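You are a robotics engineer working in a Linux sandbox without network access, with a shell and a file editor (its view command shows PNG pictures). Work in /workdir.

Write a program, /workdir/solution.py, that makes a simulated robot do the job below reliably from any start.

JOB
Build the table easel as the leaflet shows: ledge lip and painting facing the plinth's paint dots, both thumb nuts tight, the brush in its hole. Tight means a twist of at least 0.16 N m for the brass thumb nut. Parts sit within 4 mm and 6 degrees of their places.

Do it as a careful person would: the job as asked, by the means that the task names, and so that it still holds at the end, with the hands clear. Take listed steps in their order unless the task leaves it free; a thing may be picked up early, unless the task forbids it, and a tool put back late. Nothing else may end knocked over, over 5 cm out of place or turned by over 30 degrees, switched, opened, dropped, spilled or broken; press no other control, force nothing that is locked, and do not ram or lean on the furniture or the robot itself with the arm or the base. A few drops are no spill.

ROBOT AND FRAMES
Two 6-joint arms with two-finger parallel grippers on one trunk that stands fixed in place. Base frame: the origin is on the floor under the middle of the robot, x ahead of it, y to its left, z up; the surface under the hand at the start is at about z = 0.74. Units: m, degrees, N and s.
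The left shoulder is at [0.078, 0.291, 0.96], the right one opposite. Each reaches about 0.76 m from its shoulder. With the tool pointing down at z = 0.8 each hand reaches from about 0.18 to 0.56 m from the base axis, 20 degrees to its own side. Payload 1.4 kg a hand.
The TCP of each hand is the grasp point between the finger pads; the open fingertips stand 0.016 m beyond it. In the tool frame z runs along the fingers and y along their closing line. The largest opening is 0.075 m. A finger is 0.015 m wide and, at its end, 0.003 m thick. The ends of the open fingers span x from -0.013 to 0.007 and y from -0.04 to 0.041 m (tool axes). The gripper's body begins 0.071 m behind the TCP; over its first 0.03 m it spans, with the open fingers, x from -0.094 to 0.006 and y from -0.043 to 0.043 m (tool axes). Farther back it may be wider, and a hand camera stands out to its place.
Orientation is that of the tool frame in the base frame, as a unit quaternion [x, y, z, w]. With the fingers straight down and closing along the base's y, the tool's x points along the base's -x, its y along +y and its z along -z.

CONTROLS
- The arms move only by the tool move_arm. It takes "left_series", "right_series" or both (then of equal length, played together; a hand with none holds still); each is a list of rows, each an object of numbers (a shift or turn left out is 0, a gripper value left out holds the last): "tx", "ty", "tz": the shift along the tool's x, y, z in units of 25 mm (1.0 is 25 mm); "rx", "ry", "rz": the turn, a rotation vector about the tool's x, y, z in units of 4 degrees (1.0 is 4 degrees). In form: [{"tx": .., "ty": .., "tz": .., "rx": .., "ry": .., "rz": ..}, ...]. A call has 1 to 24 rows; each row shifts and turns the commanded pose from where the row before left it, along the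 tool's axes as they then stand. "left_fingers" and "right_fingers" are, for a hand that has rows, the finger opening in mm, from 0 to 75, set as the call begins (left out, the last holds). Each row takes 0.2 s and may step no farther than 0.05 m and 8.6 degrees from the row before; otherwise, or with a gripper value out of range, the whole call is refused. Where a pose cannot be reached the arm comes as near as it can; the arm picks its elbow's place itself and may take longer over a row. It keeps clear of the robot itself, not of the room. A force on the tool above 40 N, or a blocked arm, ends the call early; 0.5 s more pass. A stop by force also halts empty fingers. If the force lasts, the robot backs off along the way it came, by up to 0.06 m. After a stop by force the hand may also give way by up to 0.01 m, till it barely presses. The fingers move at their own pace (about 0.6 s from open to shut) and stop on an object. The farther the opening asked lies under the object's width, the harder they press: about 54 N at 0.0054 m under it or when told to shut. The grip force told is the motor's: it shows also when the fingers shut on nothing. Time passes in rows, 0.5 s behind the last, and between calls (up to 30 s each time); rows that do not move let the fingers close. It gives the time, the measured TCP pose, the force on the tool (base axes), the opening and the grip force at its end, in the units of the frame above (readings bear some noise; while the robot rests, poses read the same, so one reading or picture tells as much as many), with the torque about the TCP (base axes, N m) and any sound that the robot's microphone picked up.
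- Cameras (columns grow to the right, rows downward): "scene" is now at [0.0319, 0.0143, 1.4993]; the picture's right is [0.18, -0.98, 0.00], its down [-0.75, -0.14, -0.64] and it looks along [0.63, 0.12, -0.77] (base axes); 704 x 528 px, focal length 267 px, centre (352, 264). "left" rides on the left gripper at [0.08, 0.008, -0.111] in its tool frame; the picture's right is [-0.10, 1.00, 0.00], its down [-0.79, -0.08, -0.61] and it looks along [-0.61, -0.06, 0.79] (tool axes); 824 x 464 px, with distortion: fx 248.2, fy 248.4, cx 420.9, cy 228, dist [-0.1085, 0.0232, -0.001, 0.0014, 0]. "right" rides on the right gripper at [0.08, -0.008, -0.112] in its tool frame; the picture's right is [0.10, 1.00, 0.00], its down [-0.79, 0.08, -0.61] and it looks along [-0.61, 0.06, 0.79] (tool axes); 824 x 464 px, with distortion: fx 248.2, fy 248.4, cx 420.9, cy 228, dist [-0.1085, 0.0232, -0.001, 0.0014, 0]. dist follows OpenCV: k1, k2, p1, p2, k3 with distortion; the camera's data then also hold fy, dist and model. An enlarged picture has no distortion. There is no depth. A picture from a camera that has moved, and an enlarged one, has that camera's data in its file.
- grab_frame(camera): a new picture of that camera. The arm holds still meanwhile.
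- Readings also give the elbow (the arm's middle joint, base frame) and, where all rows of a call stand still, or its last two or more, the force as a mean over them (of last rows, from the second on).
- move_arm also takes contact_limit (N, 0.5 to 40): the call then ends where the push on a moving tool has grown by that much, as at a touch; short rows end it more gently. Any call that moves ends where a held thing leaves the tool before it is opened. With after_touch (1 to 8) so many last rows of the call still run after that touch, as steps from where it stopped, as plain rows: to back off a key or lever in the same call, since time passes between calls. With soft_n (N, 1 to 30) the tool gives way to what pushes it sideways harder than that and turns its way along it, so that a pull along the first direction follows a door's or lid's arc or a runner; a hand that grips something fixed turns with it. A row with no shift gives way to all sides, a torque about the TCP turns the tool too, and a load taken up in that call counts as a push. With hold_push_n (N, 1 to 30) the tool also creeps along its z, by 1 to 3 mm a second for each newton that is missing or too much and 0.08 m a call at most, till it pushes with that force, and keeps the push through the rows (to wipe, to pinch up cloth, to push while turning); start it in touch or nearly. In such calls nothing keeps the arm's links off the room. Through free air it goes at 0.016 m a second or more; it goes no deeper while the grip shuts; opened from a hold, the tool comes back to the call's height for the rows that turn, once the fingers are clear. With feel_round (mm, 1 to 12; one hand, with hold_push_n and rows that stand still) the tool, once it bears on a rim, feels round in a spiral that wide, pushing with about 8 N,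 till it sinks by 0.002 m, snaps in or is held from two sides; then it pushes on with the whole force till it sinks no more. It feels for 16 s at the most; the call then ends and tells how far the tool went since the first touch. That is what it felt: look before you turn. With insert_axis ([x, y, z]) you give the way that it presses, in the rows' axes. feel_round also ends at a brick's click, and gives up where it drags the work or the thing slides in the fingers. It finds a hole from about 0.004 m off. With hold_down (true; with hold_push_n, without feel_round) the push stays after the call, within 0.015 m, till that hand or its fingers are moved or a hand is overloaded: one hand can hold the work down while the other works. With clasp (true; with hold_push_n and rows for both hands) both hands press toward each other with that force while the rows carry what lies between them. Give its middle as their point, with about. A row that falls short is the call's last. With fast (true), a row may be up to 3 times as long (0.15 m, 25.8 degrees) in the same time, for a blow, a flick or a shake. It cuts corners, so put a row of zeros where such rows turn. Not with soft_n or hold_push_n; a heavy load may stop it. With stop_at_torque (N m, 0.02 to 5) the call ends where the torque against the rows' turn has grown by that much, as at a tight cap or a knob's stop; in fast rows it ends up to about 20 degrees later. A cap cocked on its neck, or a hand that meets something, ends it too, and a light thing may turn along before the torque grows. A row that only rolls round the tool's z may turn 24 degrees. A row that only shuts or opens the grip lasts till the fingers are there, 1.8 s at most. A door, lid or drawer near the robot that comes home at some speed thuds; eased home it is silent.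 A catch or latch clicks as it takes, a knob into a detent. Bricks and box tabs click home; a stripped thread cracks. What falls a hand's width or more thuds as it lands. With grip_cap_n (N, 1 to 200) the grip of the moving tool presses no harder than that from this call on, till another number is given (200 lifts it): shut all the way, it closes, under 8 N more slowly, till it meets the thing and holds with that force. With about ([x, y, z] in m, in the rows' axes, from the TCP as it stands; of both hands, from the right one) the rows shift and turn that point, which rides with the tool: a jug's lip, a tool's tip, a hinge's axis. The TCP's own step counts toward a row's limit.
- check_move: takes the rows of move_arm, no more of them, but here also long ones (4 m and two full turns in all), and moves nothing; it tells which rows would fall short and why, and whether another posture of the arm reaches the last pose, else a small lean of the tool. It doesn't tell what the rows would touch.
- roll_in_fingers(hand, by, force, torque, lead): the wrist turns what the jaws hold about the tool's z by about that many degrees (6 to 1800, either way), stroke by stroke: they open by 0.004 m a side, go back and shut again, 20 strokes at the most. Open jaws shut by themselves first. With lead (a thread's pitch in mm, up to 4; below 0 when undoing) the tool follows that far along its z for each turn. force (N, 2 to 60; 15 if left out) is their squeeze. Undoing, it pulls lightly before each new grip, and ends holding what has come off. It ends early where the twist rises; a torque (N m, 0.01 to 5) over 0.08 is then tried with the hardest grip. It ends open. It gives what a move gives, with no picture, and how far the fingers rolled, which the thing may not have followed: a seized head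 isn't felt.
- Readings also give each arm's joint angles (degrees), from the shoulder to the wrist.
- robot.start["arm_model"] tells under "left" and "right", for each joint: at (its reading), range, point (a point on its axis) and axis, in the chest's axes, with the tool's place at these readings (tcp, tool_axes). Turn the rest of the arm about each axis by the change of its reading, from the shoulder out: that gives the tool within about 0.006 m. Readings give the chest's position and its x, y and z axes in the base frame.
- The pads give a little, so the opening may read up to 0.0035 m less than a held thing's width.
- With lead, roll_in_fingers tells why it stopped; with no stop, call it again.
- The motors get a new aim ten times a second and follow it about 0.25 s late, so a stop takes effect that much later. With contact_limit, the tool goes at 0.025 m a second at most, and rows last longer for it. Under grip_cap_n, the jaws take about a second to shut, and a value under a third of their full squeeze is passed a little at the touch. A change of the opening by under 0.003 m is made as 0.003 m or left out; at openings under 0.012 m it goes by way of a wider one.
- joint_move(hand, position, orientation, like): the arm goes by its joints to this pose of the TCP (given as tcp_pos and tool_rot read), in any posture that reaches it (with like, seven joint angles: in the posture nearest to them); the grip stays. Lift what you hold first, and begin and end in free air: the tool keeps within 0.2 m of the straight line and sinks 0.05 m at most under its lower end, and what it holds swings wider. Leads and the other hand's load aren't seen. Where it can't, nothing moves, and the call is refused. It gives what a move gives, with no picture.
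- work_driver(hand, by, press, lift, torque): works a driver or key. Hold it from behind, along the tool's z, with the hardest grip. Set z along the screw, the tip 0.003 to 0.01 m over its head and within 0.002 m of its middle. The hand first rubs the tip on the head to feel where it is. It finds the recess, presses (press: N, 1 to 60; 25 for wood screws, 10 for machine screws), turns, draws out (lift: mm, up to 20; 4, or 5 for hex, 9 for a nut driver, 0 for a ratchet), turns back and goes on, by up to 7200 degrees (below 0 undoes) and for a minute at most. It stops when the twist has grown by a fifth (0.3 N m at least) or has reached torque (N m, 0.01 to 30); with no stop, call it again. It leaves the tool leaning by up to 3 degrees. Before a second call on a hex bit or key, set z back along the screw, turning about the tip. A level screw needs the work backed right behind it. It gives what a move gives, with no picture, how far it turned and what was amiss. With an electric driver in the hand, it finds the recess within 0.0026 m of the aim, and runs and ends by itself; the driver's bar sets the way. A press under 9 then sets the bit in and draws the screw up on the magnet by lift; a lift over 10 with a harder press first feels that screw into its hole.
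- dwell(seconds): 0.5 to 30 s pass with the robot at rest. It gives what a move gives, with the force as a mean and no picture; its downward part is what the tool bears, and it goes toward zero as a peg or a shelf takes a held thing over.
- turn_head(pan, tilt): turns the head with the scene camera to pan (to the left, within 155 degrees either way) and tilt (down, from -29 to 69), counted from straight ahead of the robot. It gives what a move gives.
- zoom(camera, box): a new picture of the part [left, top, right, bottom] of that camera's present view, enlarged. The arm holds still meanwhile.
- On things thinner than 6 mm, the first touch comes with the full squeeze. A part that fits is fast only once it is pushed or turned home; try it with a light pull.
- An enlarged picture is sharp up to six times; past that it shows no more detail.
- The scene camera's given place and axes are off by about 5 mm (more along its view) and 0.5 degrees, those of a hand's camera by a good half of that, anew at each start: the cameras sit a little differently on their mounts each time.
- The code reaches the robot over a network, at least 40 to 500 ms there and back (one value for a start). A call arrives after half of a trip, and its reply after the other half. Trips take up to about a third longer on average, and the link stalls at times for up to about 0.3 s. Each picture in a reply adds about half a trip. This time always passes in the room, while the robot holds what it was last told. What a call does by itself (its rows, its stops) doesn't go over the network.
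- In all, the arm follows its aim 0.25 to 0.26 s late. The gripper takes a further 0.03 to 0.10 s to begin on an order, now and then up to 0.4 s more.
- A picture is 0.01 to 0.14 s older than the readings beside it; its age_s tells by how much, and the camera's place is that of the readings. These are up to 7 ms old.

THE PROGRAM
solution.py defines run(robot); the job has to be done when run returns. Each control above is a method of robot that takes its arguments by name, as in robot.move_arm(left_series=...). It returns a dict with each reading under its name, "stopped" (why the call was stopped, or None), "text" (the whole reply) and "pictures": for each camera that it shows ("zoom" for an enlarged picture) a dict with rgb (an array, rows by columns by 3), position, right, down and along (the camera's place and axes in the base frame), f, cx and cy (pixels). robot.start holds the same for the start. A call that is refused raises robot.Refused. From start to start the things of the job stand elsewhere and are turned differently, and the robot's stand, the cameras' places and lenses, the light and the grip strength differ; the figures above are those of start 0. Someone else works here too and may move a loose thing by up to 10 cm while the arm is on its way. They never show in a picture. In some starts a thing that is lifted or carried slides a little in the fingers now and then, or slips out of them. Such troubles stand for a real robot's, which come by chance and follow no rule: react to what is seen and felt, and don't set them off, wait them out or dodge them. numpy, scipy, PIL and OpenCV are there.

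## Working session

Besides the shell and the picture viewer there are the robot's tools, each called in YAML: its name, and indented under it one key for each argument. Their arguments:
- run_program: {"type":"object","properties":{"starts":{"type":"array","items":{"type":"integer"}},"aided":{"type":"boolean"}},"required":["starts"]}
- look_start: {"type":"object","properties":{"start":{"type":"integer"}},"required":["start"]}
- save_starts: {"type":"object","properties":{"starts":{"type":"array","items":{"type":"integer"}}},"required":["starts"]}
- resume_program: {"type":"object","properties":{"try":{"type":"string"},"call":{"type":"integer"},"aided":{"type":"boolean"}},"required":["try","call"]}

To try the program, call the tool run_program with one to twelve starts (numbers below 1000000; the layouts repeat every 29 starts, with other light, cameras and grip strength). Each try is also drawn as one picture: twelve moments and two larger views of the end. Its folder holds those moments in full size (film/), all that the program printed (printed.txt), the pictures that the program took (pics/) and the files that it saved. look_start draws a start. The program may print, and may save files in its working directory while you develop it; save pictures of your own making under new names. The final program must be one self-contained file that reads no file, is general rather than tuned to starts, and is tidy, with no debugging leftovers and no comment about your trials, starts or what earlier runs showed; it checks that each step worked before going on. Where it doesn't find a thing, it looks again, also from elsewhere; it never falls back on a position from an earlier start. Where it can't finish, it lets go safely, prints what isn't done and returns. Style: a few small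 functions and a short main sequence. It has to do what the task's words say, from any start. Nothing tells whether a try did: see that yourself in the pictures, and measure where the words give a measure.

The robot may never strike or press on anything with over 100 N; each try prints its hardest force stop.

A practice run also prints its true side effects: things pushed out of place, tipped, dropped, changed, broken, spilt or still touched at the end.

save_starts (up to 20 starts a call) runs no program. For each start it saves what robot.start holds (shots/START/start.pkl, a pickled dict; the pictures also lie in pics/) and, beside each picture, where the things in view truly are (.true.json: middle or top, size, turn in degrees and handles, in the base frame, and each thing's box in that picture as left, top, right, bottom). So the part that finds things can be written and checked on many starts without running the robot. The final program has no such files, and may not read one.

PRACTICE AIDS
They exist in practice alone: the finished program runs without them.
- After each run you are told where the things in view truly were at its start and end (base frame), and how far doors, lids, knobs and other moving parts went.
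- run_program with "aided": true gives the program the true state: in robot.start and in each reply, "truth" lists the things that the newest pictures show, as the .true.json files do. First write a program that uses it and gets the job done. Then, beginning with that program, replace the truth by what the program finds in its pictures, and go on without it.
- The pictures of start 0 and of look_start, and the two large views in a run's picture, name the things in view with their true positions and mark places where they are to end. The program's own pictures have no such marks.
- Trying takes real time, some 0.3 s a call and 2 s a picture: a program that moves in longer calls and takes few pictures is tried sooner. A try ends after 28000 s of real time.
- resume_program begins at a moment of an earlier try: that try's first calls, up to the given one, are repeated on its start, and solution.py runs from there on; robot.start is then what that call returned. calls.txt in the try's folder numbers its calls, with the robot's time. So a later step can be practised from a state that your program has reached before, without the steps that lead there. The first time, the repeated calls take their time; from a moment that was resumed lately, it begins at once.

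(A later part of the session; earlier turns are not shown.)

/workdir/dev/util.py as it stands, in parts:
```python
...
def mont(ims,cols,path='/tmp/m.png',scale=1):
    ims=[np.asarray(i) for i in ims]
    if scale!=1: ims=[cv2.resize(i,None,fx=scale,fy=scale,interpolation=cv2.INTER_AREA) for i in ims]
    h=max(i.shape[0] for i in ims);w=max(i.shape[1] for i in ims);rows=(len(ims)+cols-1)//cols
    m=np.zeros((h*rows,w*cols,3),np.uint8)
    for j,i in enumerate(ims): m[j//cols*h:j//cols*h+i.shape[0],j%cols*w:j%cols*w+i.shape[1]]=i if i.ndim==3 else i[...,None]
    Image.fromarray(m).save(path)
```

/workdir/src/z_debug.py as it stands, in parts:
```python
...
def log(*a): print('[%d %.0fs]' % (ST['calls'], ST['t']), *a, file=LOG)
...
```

View /tmp/m.png

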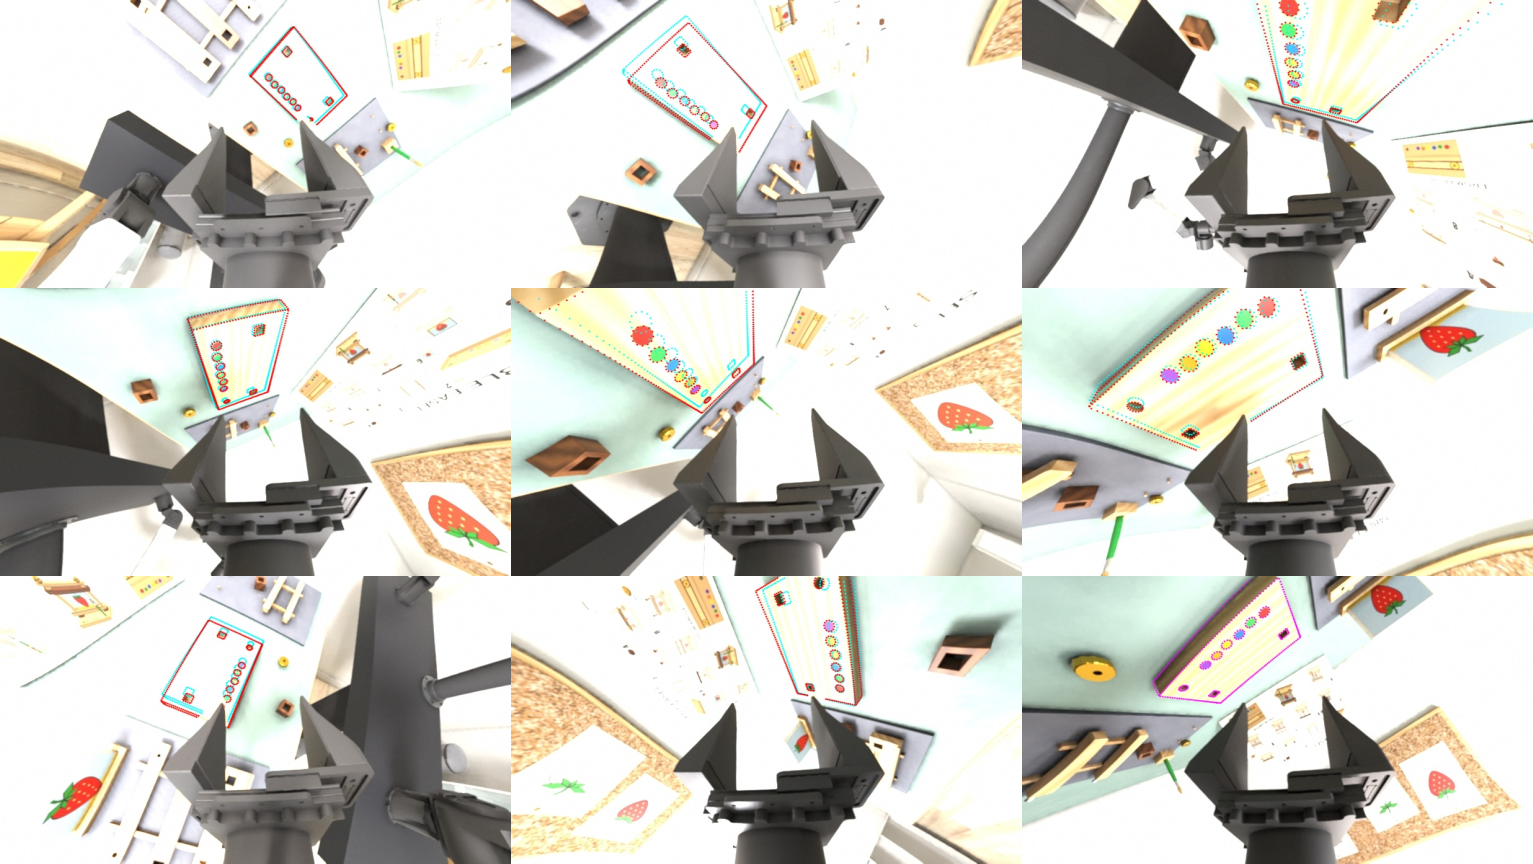

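```bash
cd /workdir && ls shots | tr '\n' ' '; cat dev/util.py; ls runs/033_start29/pics | head -30; cat runs/033_start29/pics/*left*.json | head -30
```

```text
0 1 10 11 12 13 14 15 16 17 18 19 2 3 4 5 6 7 8 9 import sys,json,pickle,glob,os
sys.path.insert(0,'/workdir/dev')
import numpy as np, cv2
from PIL import Image
np.set_printoptions(precision=2,suppress=True,linewidth=170)
def loadpic(path):
    d=json.load(open(path.replace('.png','.json')))
    d['rgb']=np.array(Image.open(path).convert('RGB'))
    return d
def proj(p,X):
    R=np.array([p['right'],p['down'],p['along']]); c=(X-np.array(p['position']))@R.T
    x,y=c[...,0]/c[...,2],c[...,1]/c[...,2]
    if 'dist' in p:
        k1,k2,p1,p2,k3=p['dist'];r=x*x+y*y;g=1+k1*r+k2*r*r
        x,y=x*g+2*p1*x*y+p2*(r+2*x*x),y*g+p1*(r+2*y*y)+2*p2*x*y
    return np.stack([p['f']*x+p['cx'],p.get('fy',p['f'])*y+p['cy']],-1)
def ortho(p,c,z,hx,hy,res=0.00025):
    xs=c[0]+np.arange(hx,-hx,-res);ys=c[1]+np.arange(hy,-hy,-res)
    X=np.stack([*np.meshgrid(xs,ys,indexing='ij'),np.full((len(xs),len(ys)),z)],-1)
    u=proj(p,X).astype(np.float32)
    return cv2.remap(p['rgb'],u[...,0],u[...,1],cv2.INTER_CUBIC)
def mont(ims,cols,path='/tmp/m.png',scale=1):
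    ims=[np.asarray(i) for i in ims]
    if scale!=1: ims=[cv2.resize(i,None,fx=scale,fy=scale,interpolation=cv2.INTER_AREA) for i in ims]
    h=max(i.shape[0] for i in ims);w=max(i.shape[1] for i in ims);rows=(len(ims)+cols-1)//cols
    m=np.zeros((h*rows,w*cols,3),np.uint8)
    for j,i in enumerate(ims): m[j//cols*h:j//cols*h+i.shape[0],j%cols*w:j%cols*w+i.shape[1]]=i if i.ndim==3 else i[...,None]
    Image.fromarray(m).save(path)
000_left.json
000_left.png
000_right.json
000_right.png
000_scene.json
000_scene.png
004_zoom.json
004_zoom.png
005_zoom.json
005_zoom.png
006_zoom.json
006_zoom.png
007_zoom.json
007_zoom.png
008_zoom.json
008_zoom.png
009_scene.json
009_scene.png
010_zoom.json
010_zoom.png
017_left.json
017_left.png
021_left.json
021_left.png
025_left.json
025_left.png
029_left.json
029_left.png
033_left.json
033_left.png
{"position": [0.2165, 0.1606, 1.0772], "right": [0.0987, 0.9951, -0.0096], "down": [0.7836, -0.0718, 0.6171], "along": [0.6133, -0.0685, -0.7868], "f": 248.2, "cx": 420.9, "cy": 228.0, "fy": 248.4, "dist": [-0.1085, 0.0232, -0.001, 0.0014, 0], "model": "radial", "age_s": 0.041}{"position": [0.4131, 0.2883, 1.15], "right": [0.6763, -0.724, 0.1361], "down": [-0.6883, -0.5552, 0.4669], "along": [-0.2625, -0.4094, -0.8738], "f": 248.2, "cx": 420.9, "cy": 228.0, "fy": 248.4, "dist": [-0.1085, 0.0232, -0.001, 0.0014, 0], "model": "radial", "age_s": 0.037}{"position": [0.3486, 0.2016, 1.0561], "right": [0.4218, -0.5546, 0.7173], "down": [-0.8402, -0.5364, 0.0793], "along": [0.3409, -0.6362, -0.6922], "f": 248.2, "cx": 420.9, "cy": 228.0, "fy": 248.4, "dist": [-0.1085, 0.0232, -0.001, 0.0014, 0], "model": "radial", "age_s": 0.043}{"position": [0.4669, 0.3068, 0.8795], "right": [0.9558, -0.0963, -0.2777], "down": [0.2592, -0.1692, 0.9508], "along":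 [-0.1386, -0.9809, -0.1368], "f": 248.2, "cx": 420.9, "cy": 228.0, "fy": 248.4, "dist": [-0.1085, 0.0232, -0.001, 0.0014, 0], "model": "radial", "age_s": 0.029}{"position": [0.392, 0.3894, 0.9574], "right": [0.8824, 0.1112, 0.4571], "down": [-0.4031, -0.3222, 0.8566], "along": [0.2425, -0.9401, -0.2395], "f": 248.2, "cx": 420.9, "cy": 228.0, "fy": 248.4, "dist": [-0.1085, 0.0232, -0.001, 0.0014, 0], "model": "radial", "age_s": 0.028}{"position": [0.424, 0.3207, 0.885], "right": [0.6318, 0.1193, 0.766], "down": [-0.7636, -0.0738, 0.6414], "along": [0.133, -0.9901, 0.0445], "f": 248.2, "cx": 420.9, "cy": 228.0, "fy": 248.4, "dist": [-0.1085, 0.0232, -0.001, 0.0014, 0], "model": "radial", "age_s": 0.031}{"position": [0.3768, 0.1925, 0.9153], "right": [0.3569, 0.8649, 0.3531], "down": [0.3978, -0.4827, 0.7802], "along": [0.8452, -0.138, -0.5163], "f": 248.2, "cx": 420.9, "cy": 228.0, "fy": 248.4, "dist": [-0.1085, 0.0232, -0.001, 0.0014, 0], "model": "radial", "age_s": 0.044}{"position": [0.3941, 0.3077, 1.0762], "right": [-0.9158, -0.3264, 0.2341], "down": [-0.3758, 0.902, -0.2127], "along": [-0.1417, -0.2827, -0.9487], "f": 248.2, "cx": 420.9, "cy": 228.0, "fy": 248.4, "dist": [-0.1085, 0.0232, -0.001, 0.0014, 0], "model": "radial", "age_s": 0.046}{"position": [0.2995, 0.0458, 0.9788], "right": [-0.6273, 0.3751, -0.6825], "down": [-0.2722, 0.7155, 0.6434], "along": [0.7297, 0.5894, -0.3468], "f": 248.2, "cx": 420.9, "cy": 228.0, "fy": 248.4, "dist": [-0.1085, 0.0232, -0.001, 0.0014, 0], "model": "radial", "age_s": 0.03}{"position": [0.3475, 0.3881, 1.0708], "right": [0.6216, -0.254, 0.741], "down": [-0.7433, -0.4898, 0.4556], "along": [0.2472, -0.834, -0.4933], "f": 248.2, "cx": 420.9, "cy": 228.0, "fy": 248.4, "dist": [-0.1085, 0.0232, -0.001, 0.0014, 0], "model": "radial",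 "age_s": 0.036}{"position": [0.4739, 0.2225, 1.1561], "right": [0.7032, -0.646, 0.297], "down": [-0.6892, -0.5168, 0.5077], "along": [-0.1744, -0.5618, -0.8086], "f": 248.2, "cx": 420.9, "cy": 228.0, "fy": 248.4, "dist": [-0.1085, 0.0232, -0.001, 0.0014, 0], "model": "radial", "age_s": 0.029}{"position": [0.4275, 0.2649, 0.8974], "right": [0.7182, 0.4147, -0.5588], "down": [0.5687, 0.1128, 0.8147], "along": [0.4009, -0.903, -0.1548], "f": 248.2, "cx": 420.9, "cy": 228.0, "fy": 248.4, "dist": [-0.1085, 0.0232, -0.001, 0.0014, 0], "model": "radial", "age_s": 0.036}{"position": [0.2076, 0.3706, 0.9832], "right": [-0.3932, 0.1083, -0.913], "down": [0.2918, 0.9564, -0.0122], "along": [0.8719, -0.2711, -0.4077], "f": 248.2, "cx": 420.9, "cy": 228.0, "fy": 248.4, "dist": [-0.1085, 0.0232, -0.001, 0.0014, 0], "model": "radial", "age_s": 0.05}{"position": [0.2531, 0.2021, 0.9231], "right": [0.2611, 0.8178, 0.5128], "down": [-0.02, -0.5267, 0.8498], "along": [0.9651, -0.2321, -0.1211], "f": 248.2, "cx": 420.9, "cy": 228.0, "fy": 248.4, "dist": [-0.1085, 0.0232, -0.001, 0.0014, 0], "model": "radial", "age_s": 0.041}{"position": [0.3318, 0.0561, 1.119], "right": [-0.9496, 0.2516, -0.1874], "down": [0.0987, 0.8067, 0.5827], "along": [0.2978, 0.5347, -0.7909], "f": 248.2, "cx": 420.9, "cy": 228.0, "fy": 248.4, "dist": [-0.1085, 0.0232, -0.001, 0.0014, 0], "model": "radial", "age_s": 0.024}{"position": [0.29, -0.1201, 0.951], "right": [-0.6303, 0.7563, -0.1753], "down": [-0.1043, 0.1411, 0.9845], "along": [0.7693, 0.6388, -0.01], "f": 248.2, "cx": 420.9, "cy": 228.0, "fy": 248.4, "dist": [-0.1085, 0.0232, -0.001, 0.0014, 0], "model": "radial", "age_s": 0.033}{"position": [0.3419, 0.2126, 1.0684], "right": [-0.8026, -0.3169, -0.5055], "down": [-0.3753, 0.9267, 0.0148], "along": [0.4637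, 0.2016, -0.8627], "f": 248.2, "cx": 420.9, "cy": 228.0, "fy": 248.4, "dist": [-0.1085, 0.0232, -0.001, 0.0014, 0], "model": "radial", "age_s": 0.031}{"position": [0.3571, 0.1878, 1.1331], "right": [0.3827, -0.8878, 0.2556], "down": [-0.9163, -0.3295, 0.2276], "along": [-0.1178, -0.3213, -0.9396], "f": 248.2, "cx": 420.9, "cy": 228.0, "fy": 248.4, "dist": [-0.1085, 0.0232, -0.001, 0.0014, 0], "model": "radial", "age_s": 0.031}{"position": [0.4664, -0.0357, 1.0108], "right": [0.2819, -0.9235, -0.26], "down": [-0.9103, -0.3431, 0.2317], "along": [-0.3032, 0.1713, -0.9374], "f": 248.2, "cx": 420.9, "cy": 228.0, "fy": 248.4, "dist": [-0.1085, 0.0232, -0.001, 0.0014, 0], "model": "radial", "age_s": 0.054}{"position": [0.4697, 0.3618, 1.0389], "right": [0.963, 0.0414, 0.2662], "down": [-0.225, -0.42, 0.8791], "along": [0.1482, -0.9066, -0.3952], "f": 248.2, "cx": 420.9, "cy": 228.0, "fy": 248.4, "dist": [-0.1085, 0.0232, -0.001, 0.0014, 0], "model": "radial", "age_s": 0.048}{"position": [0.2908, 0.4702, 0.9189], "right": [0.7041, 0.6175, 0.3507], "down": [-0.3565, -0.1198, 0.9266], "along": [0.6141, -0.7774, 0.1358], "f": 248.2, "cx": 420.9, "cy": 228.0, "fy": 248.4, "dist": [-0.1085, 0.0232, -0.001, 0.0014, 0], "model": "radial", "age_s": 0.028}{"position": [0.2554, 0.1868, 0.8649], "right": [0.3634, 0.8811, 0.3028], "down": [-0.1389, -0.27, 0.9528], "along": [0.9213, -0.3883, 0.0243], "f": 248.2, "cx": 420.9, "cy": 228.0, "fy": 248.4, "dist": [-0.1085, 0.0232, -0.001, 0.0014, 0], "model": "radial", "age_s": 0.024}{"position": [0.3323, 0.4011, 1.0313], "right": [-0.9602, -0.1688, -0.2226], "down": [-0.0858, 0.9366, -0.3398], "along": [0.2658, -0.3072, -0.9138], "f": 248.2, "cx": 420.9, "cy": 228.0, "fy": 248.4, "dist": [-0.1085, 0.0232, -0.001, 0.0014, 0], "model": "radial",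 "age_s": 0.039}{"position": [0.2517, 0.2975, 0.932], "right": [-0.1649, 0.0887, -0.9824], "down": [0.1861, 0.9808, 0.0573], "along": [0.9686, -0.1734, -0.1782], "f": 248.2, "cx": 420.9, "cy": 228.0, "fy": 248.4, "dist": [-0.1085, 0.0232, -0.001, 0.0014, 0], "model": "radial", "age_s": 0.033}{"position": [0.4012, 0.025, 1.0239], "right": [-0.8219, 0.4288, -0.3748], "down": [0.0209, 0.6804, 0.7326], "along": [0.5691, 0.5944, -0.5681], "f": 248.2, "cx": 420.9, "cy": 228.0, "fy": 248.4, "dist": [-0.1085, 0.0232, -0.001, 0.0014, 0], "model": "radial", "age_s": 0.045}{"position": [0.5634, 0.2026, 0.9363], "right": [0.7272, -0.675, 0.1245], "down": [-0.4156, -0.2886, 0.8626], "along": [-0.5462, -0.6791, -0.4905], "f": 248.2, "cx": 420.9, "cy": 228.0, "fy": 248.4, "dist": [-0.1085, 0.0232, -0.001, 0.0014, 0], "model": "radial", "age_s": 0.024}{"position": [0.4198, 0.3581, 0.8695], "right": [0.8312, -0.0594, 0.5527], "down": [-0.5549, -0.028, 0.8314], "along": [-0.0339, -0.9978, -0.0563], "f": 248.2, "cx": 420.9, "cy": 228.0, "fy": 248.4, "dist": [-0.1085, 0.0232, -0.001, 0.0014, 0], "model": "radial", "age_s": 0.04}{"position": [0.3928, 0.5289, 0.8876], "right": [0.855, 0.4981, 0.1444], "down": [-0.2289, 0.1128, 0.9669], "along": [0.4654, -0.8597, 0.2106], "f": 248.2, "cx": 420.9, "cy": 228.0, "fy": 248.4, "dist": [-0.1085, 0.0232, -0.001, 0.0014, 0], "model": "radial", "age_s": 0.033}{"position": [0.298, 0.1435, 0.9261], "right": [0.5219, 0.7026, 0.4836], "down": [0.1256, -0.624, 0.7713], "along": [0.8437, -0.3418, -0.414], "f": 248.2, "cx": 420.9, "cy": 228.0, "fy": 248.4, "dist": [-0.1085, 0.0232, -0.001, 0.0014, 0], "model": "radial", "age_s": 0.041}{"position": [0.2789, 0.1696, 0.8522], "right": [0.3211, 0.8921, -0.3179], "down": [0.0592, 0.3162, 0.9468], "along": [0.9453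, -0.3228, 0.0487], "f": 248.2, "cx": 420.9, "cy": 228.0, "fy": 248.4, "dist": [-0.1085, 0.0232, -0.001, 0.0014, 0], "model": "radial", "age_s": 0.033}{"position": [0.2226, 0.2102, 1.0521], "right": [-0.0315, 0.8791, -0.4756], "down": [0.4433, 0.4388, 0.7816], "along": [0.8958, -0.1862, -0.4035], "f": 248.2, "cx": 420.9, "cy": 228.0, "fy": 248.4, "dist": [-0.1085, 0.0232, -0.001, 0.0014, 0], "model": "radial", "age_s": 0.029}{"position": [0.3492, -0.0545, 0.9215], "right": [-0.7166, 0.6935, 0.075], "down": [0.2188, 0.1214, 0.9682], "along": [0.6623, 0.7102, -0.2387], "f": 248.2, "cx": 420.9, "cy": 228.0, "fy": 248.4, "dist": [-0.1085, 0.0232, -0.001, 0.0014, 0], "model": "radial", "age_s": 0.021}{"position": [0.3921, 0.4193, 1.0534], "right": [-0.5669, -0.6278, 0.5335], "down": [-0.7939, 0.5893, -0.15], "along": [-0.2202, -0.5085, -0.8324], "f": 248.2, "cx": 420.9, "cy": 228.0, "fy": 248.4, "dist": [-0.1085, 0.0232, -0.001, 0.0014, 0], "model": "radial", "age_s": 0.026}{"position": [0.3809, 0.2485, 1.0023], "right": [0.3104, -0.5535, 0.7728], "down": [-0.9246, -0.3649, 0.1099], "along": [0.2212, -0.7486, -0.625], "f": 248.2, "cx": 420.9, "cy": 228.0, "fy": 248.4, "dist": [-0.1085, 0.0232, -0.001, 0.0014, 0], "model": "radial", "age_s": 0.051}{"position": [0.2633, 0.4218, 0.9541], "right": [0.8301, 0.5559, 0.0428], "down": [0.0365, -0.1309, 0.9908], "along": [0.5564, -0.8209, -0.129], "f": 248.2, "cx": 420.9, "cy": 228.0, "fy": 248.4, "dist": [-0.1085, 0.0232, -0.001, 0.0014, 0], "model": "radial", "age_s": 0.048}{"position": [0.3548, 0.1759, 0.9228], "right": [0.4604, 0.8731, 0.1604], "down": [0.3408, -0.3406, 0.8763], "along": [0.8198, -0.3487, -0.4544], "f": 248.2, "cx": 420.9, "cy": 228.0, "fy": 248.4, "dist": [-0.1085, 0.0232, -0.001, 0.0014, 0], "model": "radial", "age_s":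 0.034}{"position": [0.1936, 0.067, 0.9929], "right": [0.3826, -0.0312, 0.9234], "down": [-0.2123, -0.9757, 0.055], "along": [0.8992, -0.217, -0.3799], "f": 248.2, "cx": 420.9, "cy": 228.0, "fy": 248.4, "dist": [-0.1085, 0.0232, -0.001, 0.0014, 0], "model": "radial", "age_s": 0.052}{"position": [0.3116, 0.3661, 1.0311], "right": [-0.5259, 0.1752, -0.8323], "down": [0.4137, 0.9078, -0.0703], "along": [0.7432, -0.3812, -0.5499], "f": 248.2, "cx": 420.9, "cy": 228.0, "fy": 248.4, "dist": [-0.1085, 0.0232, -0.001, 0.0014, 0], "model": "radial", "age_s": 0.053}{"position": [0.2794, 0.2741, 1.018], "right": [-0.6214, -0.0823, -0.7792], "down": [-0.0866, 0.9956, -0.0361], "along": [0.7787, 0.0451, -0.6257], "f": 248.2, "cx": 420.9, "cy": 228.0, "fy": 248.4, "dist": [-0.1085, 0.0232, -0.001, 0.0014, 0], "model": "radial", "age_s": 0.024}{"position": [0.3666, 0.1852, 1.1167], "right": [-0.932, -0.2289, -0.2809], "down": [-0.2979, 0.9253, 0.2344], "along": [0.2063, 0.3022, -0.9307], "f": 248.2, "cx": 420.9, "cy": 228.0, "fy": 248.4, "dist": [-0.1085, 0.0232, -0.001, 0.0014, 0], "model": "radial", "age_s": 0.054}{"position": [0.2284, -0.0116, 1.0709], "right": [-0.6662, 0.4708, -0.5784], "down": [-0.1665, 0.6622, 0.7306], "along": [0.7269, 0.5831, -0.3628], "f": 248.2, "cx": 420.9, "cy": 228.0, "fy": 248.4, "dist": [-0.1085, 0.0232, -0.001, 0.0014, 0], "model": "radial", "age_s": 0.023}{"position": [0.4958, 0.0912, 1.0368], "right": [0.6582, -0.7363, -0.1569], "down": [-0.7009, -0.6755, 0.229], "along": [-0.2746, -0.0407, -0.9607], "f": 248.2, "cx": 420.9, "cy": 228.0, "fy": 248.4, "dist": [-0.1085, 0.0232, -0.001, 0.0014, 0], "model": "radial", "age_s": 0.037}{"position": [0.297, 0.3182, 1.0542], "right": [0.5777, 0.0131, 0.8162], "down": [-0.6298, -0.6289, 0.4558], "along": [0.5193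, -0.7774, -0.3551], "f": 248.2, "cx": 420.9, "cy": 228.0, "fy": 248.4, "dist": [-0.1085, 0.0232, -0.001, 0.0014, 0], "model": "radial", "age_s": 0.035}{"position": [0.2924, 0.2015, 1.019], "right": [0.9, 0.4297, 0.0745], "down": [0.1997, -0.5578, 0.8056], "along": [0.3877, -0.7101, -0.5877], "f": 248.2, "cx": 420.9, "cy": 228.0, "fy": 248.4, "dist": [-0.1085, 0.0232, -0.001, 0.0014, 0], "model": "radial", "age_s": 0.033}{"position": [0.3899, 0.3049, 0.9941], "right": [0.0312, 0.7556, -0.6543], "down": [0.7501, 0.4149, 0.515], "along": [0.6606, -0.5069, -0.5539], "f": 248.2, "cx": 420.9, "cy": 228.0, "fy": 248.4, "dist": [-0.1085, 0.0232, -0.001, 0.0014, 0], "model": "radial", "age_s": 0.025}{"position": [0.2997, 0.2642, 0.9517], "right": [0.1019, 0.5169, -0.85], "down": [0.5065, 0.7084, 0.4915], "along": [0.8562, -0.4806, -0.1896], "f": 248.2, "cx": 420.9, "cy": 228.0, "fy": 248.4, "dist": [-0.1085, 0.0232, -0.001, 0.0014, 0], "model": "radial", "age_s": 0.045}{"position": [0.3112, 0.0487, 0.8444], "right": [-0.525, 0.7559, 0.3911], "down": [0.1092, -0.396, 0.9118], "along": [0.8441, 0.5213, 0.1254], "f": 248.2, "cx": 420.9, "cy": 228.0, "fy": 248.4, "dist": [-0.1085, 0.0232, -0.001, 0.0014, 0], "model": "radial", "age_s": 0.041}{"position": [0.4373, 0.4046, 1.0533], "right": [-0.6566, -0.5216, 0.5448], "down": [-0.6782, 0.7244, -0.1237], "along": [-0.33, -0.4507, -0.8294], "f": 248.2, "cx": 420.9, "cy": 228.0, "fy": 248.4, "dist": [-0.1085, 0.0232, -0.001, 0.0014, 0], "model": "radial", "age_s": 0.039}{"position": [0.3148, 0.0458, 1.0522], "right": [-0.7157, 0.1895, -0.6723], "down": [-0.3193, 0.7673, 0.5561], "along": [0.6212, 0.6127, -0.4886], "f": 248.2, "cx": 420.9, "cy": 228.0, "fy": 248.4, "dist": [-0.1085, 0.0232, -0.001, 0.0014, 0], "model": "radial", "age_s":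 0.036}{"position": [0.3835, 0.248, 1.0902], "right": [0.8511, -0.1901, 0.4893], "down": [-0.4817, -0.6536, 0.5839], "along": [0.2088, -0.7326, -0.6479], "f": 248.2, "cx": 420.9, "cy": 228.0, "fy": 248.4, "dist": [-0.1085, 0.0232, -0.001, 0.0014, 0], "model": "radial", "age_s": 0.035}{"position": [0.2563, 0.375, 0.8819], "right": [0.8321, 0.4314, -0.3486], "down": [0.2533, 0.2636, 0.9308], "along": [0.4934, -0.8628, 0.11], "f": 248.2, "cx": 420.9, "cy": 228.0, "fy": 248.4, "dist": [-0.1085, 0.0232, -0.001, 0.0014, 0], "model": "radial", "age_s": 0.023}{"position": [0.3488, 0.026, 0.9986], "right": [0.7748, -0.6308, 0.0421], "down": [-0.5754, -0.7312, -0.3664], "along": [0.2618, 0.2596, -0.9295], "f": 248.2, "cx": 420.9, "cy": 228.0, "fy": 248.4, "dist": [-0.1085, 0.0232, -0.001, 0.0014, 0], "model": "radial", "age_s": 0.05}{"position": [0.2205, 0.0977, 1.0047], "right": [0.3588, -0.2133, 0.9087], "down": [-0.4146, -0.9087, -0.0496], "along": [0.8363, -0.359, -0.4144], "f": 248.2, "cx": 420.9, "cy": 228.0, "fy": 248.4, "dist": [-0.1085, 0.0232, -0.001, 0.0014, 0], "model": "radial", "age_s": 0.042}{"position": [0.3173, 0.3978, 1.0085], "right": [-0.4007, 0.7878, -0.4678], "down": [0.7351, 0.5812, 0.349], "along": [0.5468, -0.204, -0.8119], "f": 248.2, "cx": 420.9, "cy": 228.0, "fy": 248.4, "dist": [-0.1085, 0.0232, -0.001, 0.0014, 0], "model": "radial", "age_s": 0.024}{"position": [0.2436, 0.229, 0.9116], "right": [-0.1948, 0.7846, -0.5887], "down": [0.2054, 0.6195, 0.7577], "along": [0.9591, 0.0266, -0.2818], "f": 248.2, "cx": 420.9, "cy": 228.0, "fy": 248.4, "dist": [-0.1085, 0.0232, -0.001, 0.0014, 0], "model": "radial", "age_s": 0.051}{"position": [0.1399, 0.0366, 0.9962], "right": [-0.3961, 0.8015, -0.448], "down": [-0.0152, 0.4822, 0.8759], "along": [0.9182, 0.3538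, -0.1788], "f": 248.2, "cx": 420.9, "cy": 228.0, "fy": 248.4, "dist": [-0.1085, 0.0232, -0.001, 0.0014, 0], "model": "radial", "age_s": 0.051}{"position": [0.3608, -0.0223, 0.9459], "right": [-0.873, 0.4802, -0.0849], "down": [0.0612, 0.2805, 0.9579], "along": [0.4839, 0.8311, -0.2743], "f": 248.2, "cx": 420.9, "cy": 228.0, "fy": 248.4, "dist": [-0.1085, 0.0232, -0.001, 0.0014, 0], "model": "radial", "age_s": 0.034}
```

```bash
cd /workdir && cat > dev/x1.py <<'E'
from util import *
import sys
for r in sorted(glob.glob('/workdir/runs/0[23][0-9]_start*')):
    out={}
    for f in sorted(glob.glob(r+'/pics/*.png'))[:40]:
        cam=f.split('_')[-1][:-4]
        if cam=='zoom': continue
        a=np.asarray(Image.open(f).convert('RGB'))[::4,::4]
        out.setdefault(cam,[]).append(((a.min(2)>245).mean(),a.mean()))
    if len(out.get('left',[]))>3: print(r.split('/')[-1],{k:'%.2f/%.2f %d'%(np.mean([x[0] for x in v]),np.max([x[0] for x in v]),np.mean([x[1] for x in v])) for k,v in out.items()})
E
cd dev && python3 x1.py
```

```text
029_start0 {'left': '0.01/0.02 140', 'right': '0.01/0.04 133', 'scene': '0.02/0.03 148'}
029_start1 {'left': '0.00/0.01 132', 'right': '0.01/0.04 132', 'scene': '0.08/0.09 161'}
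029_start10 {'left': '0.00/0.03 132', 'right': '0.02/0.08 131', 'scene': '0.03/0.04 146'}
029_start11 {'left': '0.01/0.04 137', 'right': '0.00/0.00 76', 'scene': '0.01/0.02 132'}
029_start12 {'left': '0.02/0.07 148', 'right': '0.01/0.03 133', 'scene': '0.02/0.03 141'}
029_start13 {'left': '0.01/0.05 130', 'right': '0.00/0.01 128', 'scene': '0.01/0.02 147'}
029_start3 {'left': '0.02/0.05 149', 'right': '0.01/0.03 137', 'scene': '0.10/0.11 168'}
029_start4 {'left': '0.03/0.14 151', 'right': '0.01/0.10 135', 'scene': '0.03/0.04 155'}
029_start5 {'left': '0.01/0.08 143', 'right': '0.00/0.00 96', 'scene': '0.01/0.01 141'}
029_start6 {'left': '0.00/0.00 136', 'right': '0.02/0.07 129', 'scene': '0.01/0.03 148'}
029_start8 {'left': '0.02/0.05 142', 'right': '0.00/0.00 116', 'scene': '0.03/0.04 144'}
029_start9 {'left': '0.00/0.03 138', 'right': '0.01/0.05 120', 'scene': '0.00/0.00 134'}
031_start4 {'left': '0.02/0.12 151'}
032_start11 {'left': '0.02/0.07 142', 'right': '0.00/0.00 76', 'scene': '0.01/0.02 132'}
032_start4 {'left': '0.05/0.15 158', 'right': '0.01/0.06 133', 'scene': '0.03/0.04 155'}
033_start14 {'left': '0.01/0.04 134', 'right': '0.01/0.05 132', 'scene': '0.04/0.05 148'}
033_start15 {'left': '0.00/0.02 132', 'right': '0.00/0.00 108', 'scene': '0.25/0.26 181'}
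033_start16 {'left': '0.00/0.00 128', 'right': '0.01/0.03 116', 'scene': '0.00/0.00 125'}
033_start17 {'left': '0.00/0.00 131', 'right': '0.05/0.18 134', 'scene': '0.03/0.03 149'}
033_start18 {'left': '0.05/0.16 152', 'right': '0.02/0.09 126', 'scene': '0.02/0.03 136'}
033_start19 {'left': '0.00/0.03 136', 'right': '0.01/0.03 135', 'scene': '0.03/0.04 148'}
033_start2 {'left': '0.00/0.03 139', 'right': '0.00/0.01 124', 'scene': '0.02/0.03 146'}
033_start29 {'left': '0.52/0.66 206', 'right': '0.02/0.02 156', 'scene': '0.00/0.00 124'}
033_start30 {'left': '0.03/0.17 151', 'right': '0.02/0.08 137', 'scene': '0.01/0.01 143'}
033_start33 {'left': '0.01/0.05 134', 'right': '0.01/0.04 125', 'scene': '0.01/0.01 143'}
033_start35 {'left': '0.05/0.15 155', 'right': '0.02/0.08 126', 'scene': '0.03/0.03 142'}
033_start7 {'left': '0.01/0.04 153', 'right': '0.01/0.04 133', 'scene': '0.01/0.02 143'}
```

save_starts:
  starts: [58,59,60,61,62,63,64,65,66,67,68,69,70,71,72,73,74,75,76,77]

```text
shots/58: start.pkl, pics/000_scene.true.json, pics/000_right.true.json, pics/000_left.true.json
shots/59: start.pkl, pics/000_scene.true.json, pics/000_right.true.json, pics/000_left.true.json
shots/60: start.pkl, pics/000_scene.true.json, pics/000_right.true.json, pics/000_left.true.json
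shots/61: start.pkl, pics/000_scene.true.json, pics/000_right.true.json, pics/000_left.true.json
shots/62: start.pkl, pics/000_scene.true.json, pics/000_right.true.json, pics/000_left.true.json
shots/63: start.pkl, pics/000_scene.true.json, pics/000_right.true.json, pics/000_left.true.json
shots/64: start.pkl, pics/000_scene.true.json, pics/000_right.true.json, pics/000_left.true.json
shots/65: start.pkl, pics/000_scene.true.json, pics/000_right.true.json, pics/000_left.true.json
shots/66: start.pkl, pics/000_scene.true.json, pics/000_right.true.json, pics/000_left.true.json
shots/67: start.pkl, pics/000_scene.true.json, pics/000_right.true.json, pics/000_left.true.json
shots/68: start.pkl, pics/000_scene.true.json, pics/000_right.true.json, pics/000_left.true.json
shots/69: start.pkl, pics/000_scene.true.json, pics/000_right.true.json, pics/000_left.true.json
shots/70: start.pkl, pics/000_scene.true.json, pics/000_right.true.json, pics/000_left.true.json
shots/71: start.pkl, pics/000_scene.true.json, pics/000_right.true.json, pics/000_left.true.json
shots/72: start.pkl, pics/000_scene.true.json, pics/000_right.true.json, pics/000_left.true.json
shots/73: start.pkl, pics/000_scene.true.json, pics/000_right.true.json, pics/000_left.true.json
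shots/74: start.pkl, pics/000_scene.true.json, pics/000_right.true.json, pics/000_left.true.json
shots/75: start.pkl, pics/000_scene.true.json, pics/000_right.true.json, pics/000_left.true.json
shots/76: start.pkl, pics/000_scene.true.json, pics/000_right.true.json, pics/000_left.true.json
shots/77: start.pkl, pics/000_scene.true.json, pics/000_right.true.json, pics/000_left.true.json
```

save_starts:
  starts: [87,88,89,90,91,92,93,94,95,96,97,98,99,100,101,102,103,104,105,106]

```text
shots/87: start.pkl, pics/000_scene.true.json, pics/000_right.true.json, pics/000_left.true.json
shots/88: start.pkl, pics/000_scene.true.json, pics/000_right.true.json, pics/000_left.true.json
shots/89: start.pkl, pics/000_scene.true.json, pics/000_right.true.json, pics/000_left.true.json
shots/90: start.pkl, pics/000_scene.true.json, pics/000_right.true.json, pics/000_left.true.json
shots/91: start.pkl, pics/000_scene.true.json, pics/000_right.true.json, pics/000_left.true.json
shots/92: start.pkl, pics/000_scene.true.json, pics/000_right.true.json, pics/000_left.true.json
shots/93: start.pkl, pics/000_scene.true.json, pics/000_right.true.json, pics/000_left.true.json
shots/94: start.pkl, pics/000_scene.true.json, pics/000_right.true.json, pics/000_left.true.json
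shots/95: start.pkl, pics/000_scene.true.json, pics/000_right.true.json, pics/000_left.true.json
shots/96: start.pkl, pics/000_scene.true.json, pics/000_right.true.json, pics/000_left.true.json
shots/97: start.pkl, pics/000_scene.true.json, pics/000_right.true.json, pics/000_left.true.json
shots/98: start.pkl, pics/000_scene.true.json, pics/000_right.true.json, pics/000_left.true.json
shots/99: start.pkl, pics/000_scene.true.json, pics/000_right.true.json, pics/000_left.true.json
shots/100: start.pkl, pics/000_scene.true.json, pics/000_right.true.json, pics/000_left.true.json
shots/101: start.pkl, pics/000_scene.true.json, pics/000_right.true.json, pics/000_left.true.json
shots/102: start.pkl, pics/000_scene.true.json, pics/000_right.true.json, pics/000_left.true.json
shots/103: start.pkl, pics/000_scene.true.json, pics/000_right.true.json, pics/000_left.true.json
shots/104: start.pkl, pics/000_scene.true.json, pics/000_right.true.json, pics/000_left.true.json
shots/105: start.pkl, pics/000_scene.true.json, pics/000_right.true.json, pics/000_left.true.json
shots/106: start.pkl, pics/000_scene.true.json, pics/000_right.true.json, pics/000_left.true.json
```

save_starts:
  starts: [116,117,118,119,120,121,122,123,124,125,126,127,128,129,130,131,132,133,134,135]

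```text
shots/116: start.pkl, pics/000_scene.true.json, pics/000_right.true.json, pics/000_left.true.json
shots/117: start.pkl, pics/000_scene.true.json, pics/000_right.true.json, pics/000_left.true.json
shots/118: start.pkl, pics/000_scene.true.json, pics/000_right.true.json, pics/000_left.true.json
shots/119: start.pkl, pics/000_scene.true.json, pics/000_right.true.json, pics/000_left.true.json
shots/120: start.pkl, pics/000_scene.true.json, pics/000_right.true.json, pics/000_left.true.json
shots/121: start.pkl, pics/000_scene.true.json, pics/000_right.true.json, pics/000_left.true.json
shots/122: start.pkl, pics/000_scene.true.json, pics/000_right.true.json, pics/000_left.true.json
shots/123: start.pkl, pics/000_scene.true.json, pics/000_right.true.json, pics/000_left.true.json
shots/124: start.pkl, pics/000_scene.true.json, pics/000_right.true.json, pics/000_left.true.json
shots/125: start.pkl, pics/000_scene.true.json, pics/000_right.true.json, pics/000_left.true.json
shots/126: start.pkl, pics/000_scene.true.json, pics/000_right.true.json, pics/000_left.true.json
shots/127: start.pkl, pics/000_scene.true.json, pics/000_right.true.json, pics/000_left.true.json
shots/128: start.pkl, pics/000_scene.true.json, pics/000_right.true.json, pics/000_left.true.json
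shots/129: start.pkl, pics/000_scene.true.json, pics/000_right.true.json, pics/000_left.true.json
shots/130: start.pkl, pics/000_scene.true.json, pics/000_right.true.json, pics/000_left.true.json
shots/131: start.pkl, pics/000_scene.true.json, pics/000_right.true.json, pics/000_left.true.json
shots/132: start.pkl, pics/000_scene.true.json, pics/000_right.true.json, pics/000_left.true.json
shots/133: start.pkl, pics/000_scene.true.json, pics/000_right.true.json, pics/000_left.true.json
shots/134: start.pkl, pics/000_scene.true.json, pics/000_right.true.json, pics/000_left.true.json
shots/135: start.pkl, pics/000_scene.true.json, pics/000_right.true.json, pics/000_left.true.json
```

```bash
cd /workdir/dev && cat > x2.py <<'E'
from util import *
rows=[]
for s in sorted(map(int,os.listdir('/workdir/shots'))):
    for cam in ('scene','left','right'):
        a=np.asarray(Image.open(f'/workdir/shots/{s}/pics/000_{cam}.png').convert('RGB')).astype(float)
        g=a.mean(2); lap=cv2.Laplacian(g,-1)
        rows.append((s,cam,a.mean(),(a.min(2)>245).mean(),np.median(abs(lap)),np.percentile(abs(cv2.Sobel(g,-1,1,0))/8,99.5),*(np.log(np.median(a.reshape(-1,3),0))-np.log(np.median(g)))))
for cam in ('scene','left','right'):
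    r=sorted([x for x in rows if x[1]==cam],key=lambda x:x[2])
    print(cam,'mean',[(x[0],int(x[2])) for x in r[:6]],[(x[0],int(x[2]),round(x[3],2)) for x in r[-7:]])
    r=sorted(r,key=lambda x:x[4]); print('   noise',[(x[0],round(x[4],1)) for x in r[:2]+r[-5:]])
    r=sorted(r,key=lambda x:x[5]); print('   sharp',[(x[0],round(x[5],1)) for x in r[:5]+r[-2:]])
    r=sorted(r,key=lambda x:x[6]-x[8]); print('   r-b',[(x[0],round(x[6]-x[8],2)) for x in r[:4]+r[-4:]])
E
python3 x2.py | sed 's/np.float64//g'
```

```text
scene mean [(73, 116), (101, 118), (16, 121), (88, 122), (70, 123), (75, 124)] [(1, 161, (0.08)), (106, 162, (0.07)), (94, 163, (0.12)), (3, 164, (0.09)), (131, 166, (0.16)), (118, 169, (0.09)), (15, 174, (0.26))]
   noise [(15, (1.7)), (93, (2.0)), (95, (5.7)), (100, (5.7)), (77, (6.0)), (69, (6.0)), (129, (6.7))]
   sharp [(70, (40.5)), (93, (40.9)), (76, (42.3)), (64, (42.4)), (130, (43.2)), (91, (64.6)), (135, (66.0))]
   r-b [(72, (-0.16)), (58, (-0.16)), (64, (-0.15)), (68, (-0.12)), (4, (0.19)), (101, (0.2)), (130, (0.21)), (62, (0.27))]
left mean [(105, 112), (101, 113), (60, 118), (95, 121), (66, 122), (120, 123)] [(93, 159, (0.0)), (94, 162, (0.03)), (72, 162, (0.01)), (62, 163, (0.0)), (67, 165, (0.03)), (99, 165, (0.05)), (91, 176, (0.06))]
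   noise [(120, (1.7)), (116, (1.7)), (70, (5.0)), (2, (5.0)), (59, (5.3)), (123, (5.3)), (132, (5.7))]
   sharp [(66, (28.1)), (95, (29.2)), (63, (29.5)), (120, (29.9)), (3, (30.3)), (9, (53.2)), (134, (56.0))]
   r-b [(68, (-0.16)), (70, (-0.15)), (98, (-0.14)), (72, (-0.14)), (92, (0.14)), (75, (0.15)), (6, (0.15)), (19, (0.15))]
right mean [(5, 95), (11, 98), (104, 109), (15, 115), (124, 117), (101, 118)] [(76, 161, (0.04)), (126, 161, (0.01)), (17, 164, (0.07)), (130, 165, (0.03)), (87, 166, (0.06)), (132, 167, (0.11)), (66, 172, (0.18))]
   noise [(91, (1.7)), (72, (1.7)), (65, (5.0)), (123, (5.0)), (17, (5.0)), (129, (5.3)), (2, (5.3))]
   sharp [(5, (23.0)), (72, (26.0)), (11, (27.9)), (58, (28.9)), (75, (29.8)), (134, (49.0)), (19, (51.3))]
   r-b [(135, (-0.21)), (68, (-0.2)), (11, (-0.17)), (70, (-0.17)), (95, (0.09)), (59, (0.15)), (124, (0.15)), (117, (0.19))]
```

```bash
cd /workdir/dev && cat > x3.py <<'E'
from util import *
for r in sys.argv[1:]:
  for cam in ('left','right'):
    print(r,cam,[int(np.asarray(Image.open(f).convert('RGB')).mean()) for f in sorted(glob.glob(f'/workdir/runs/{r}/pics/*_{cam}.png'))[:24]])
E
python3 x3.py 033_start29 032_start11 029_start5 033_start35; cat > /tmp/a.py <<'E'
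from util import *
fs=['/workdir/runs/033_start29/pics/000_left.png','/workdir/runs/033_start29/pics/000_right.png','/workdir/shots/66/pics/000_right.png','/workdir/shots/91/pics/000_left.png']
mont([Image.open(f).convert('RGB') for f in fs],2,scale=0.8)
E
cp /tmp/a.py x4.py; python3 x4.py
```

```text
033_start29 left [216, 216, 220, 204, 193, 201, 212, 190, 216, 197, 201, 216, 201, 200, 197, 221, 216, 205, 196, 201, 203, 206, 193, 197]
033_start29 right [156]
032_start11 left [155, 135, 164, 137, 168, 119, 151, 130, 123]
032_start11 right [98, 76, 66, 66, 69, 86, 70, 75, 74]
029_start5 left [154, 147, 124, 140, 168, 141, 151, 125, 140]
029_start5 right [95, 97, 98, 84, 96, 104, 106, 105, 82]
033_start35 left [159, 145, 148, 164, 162, 131, 163, 159, 163, 140, 152, 175, 151, 176, 146, 161, 163, 188, 142, 182, 170, 185]
033_start35 right [155, 113, 118, 126, 138, 112, 149, 112, 113, 110, 130, 106, 110, 110, 110, 144, 147]
```

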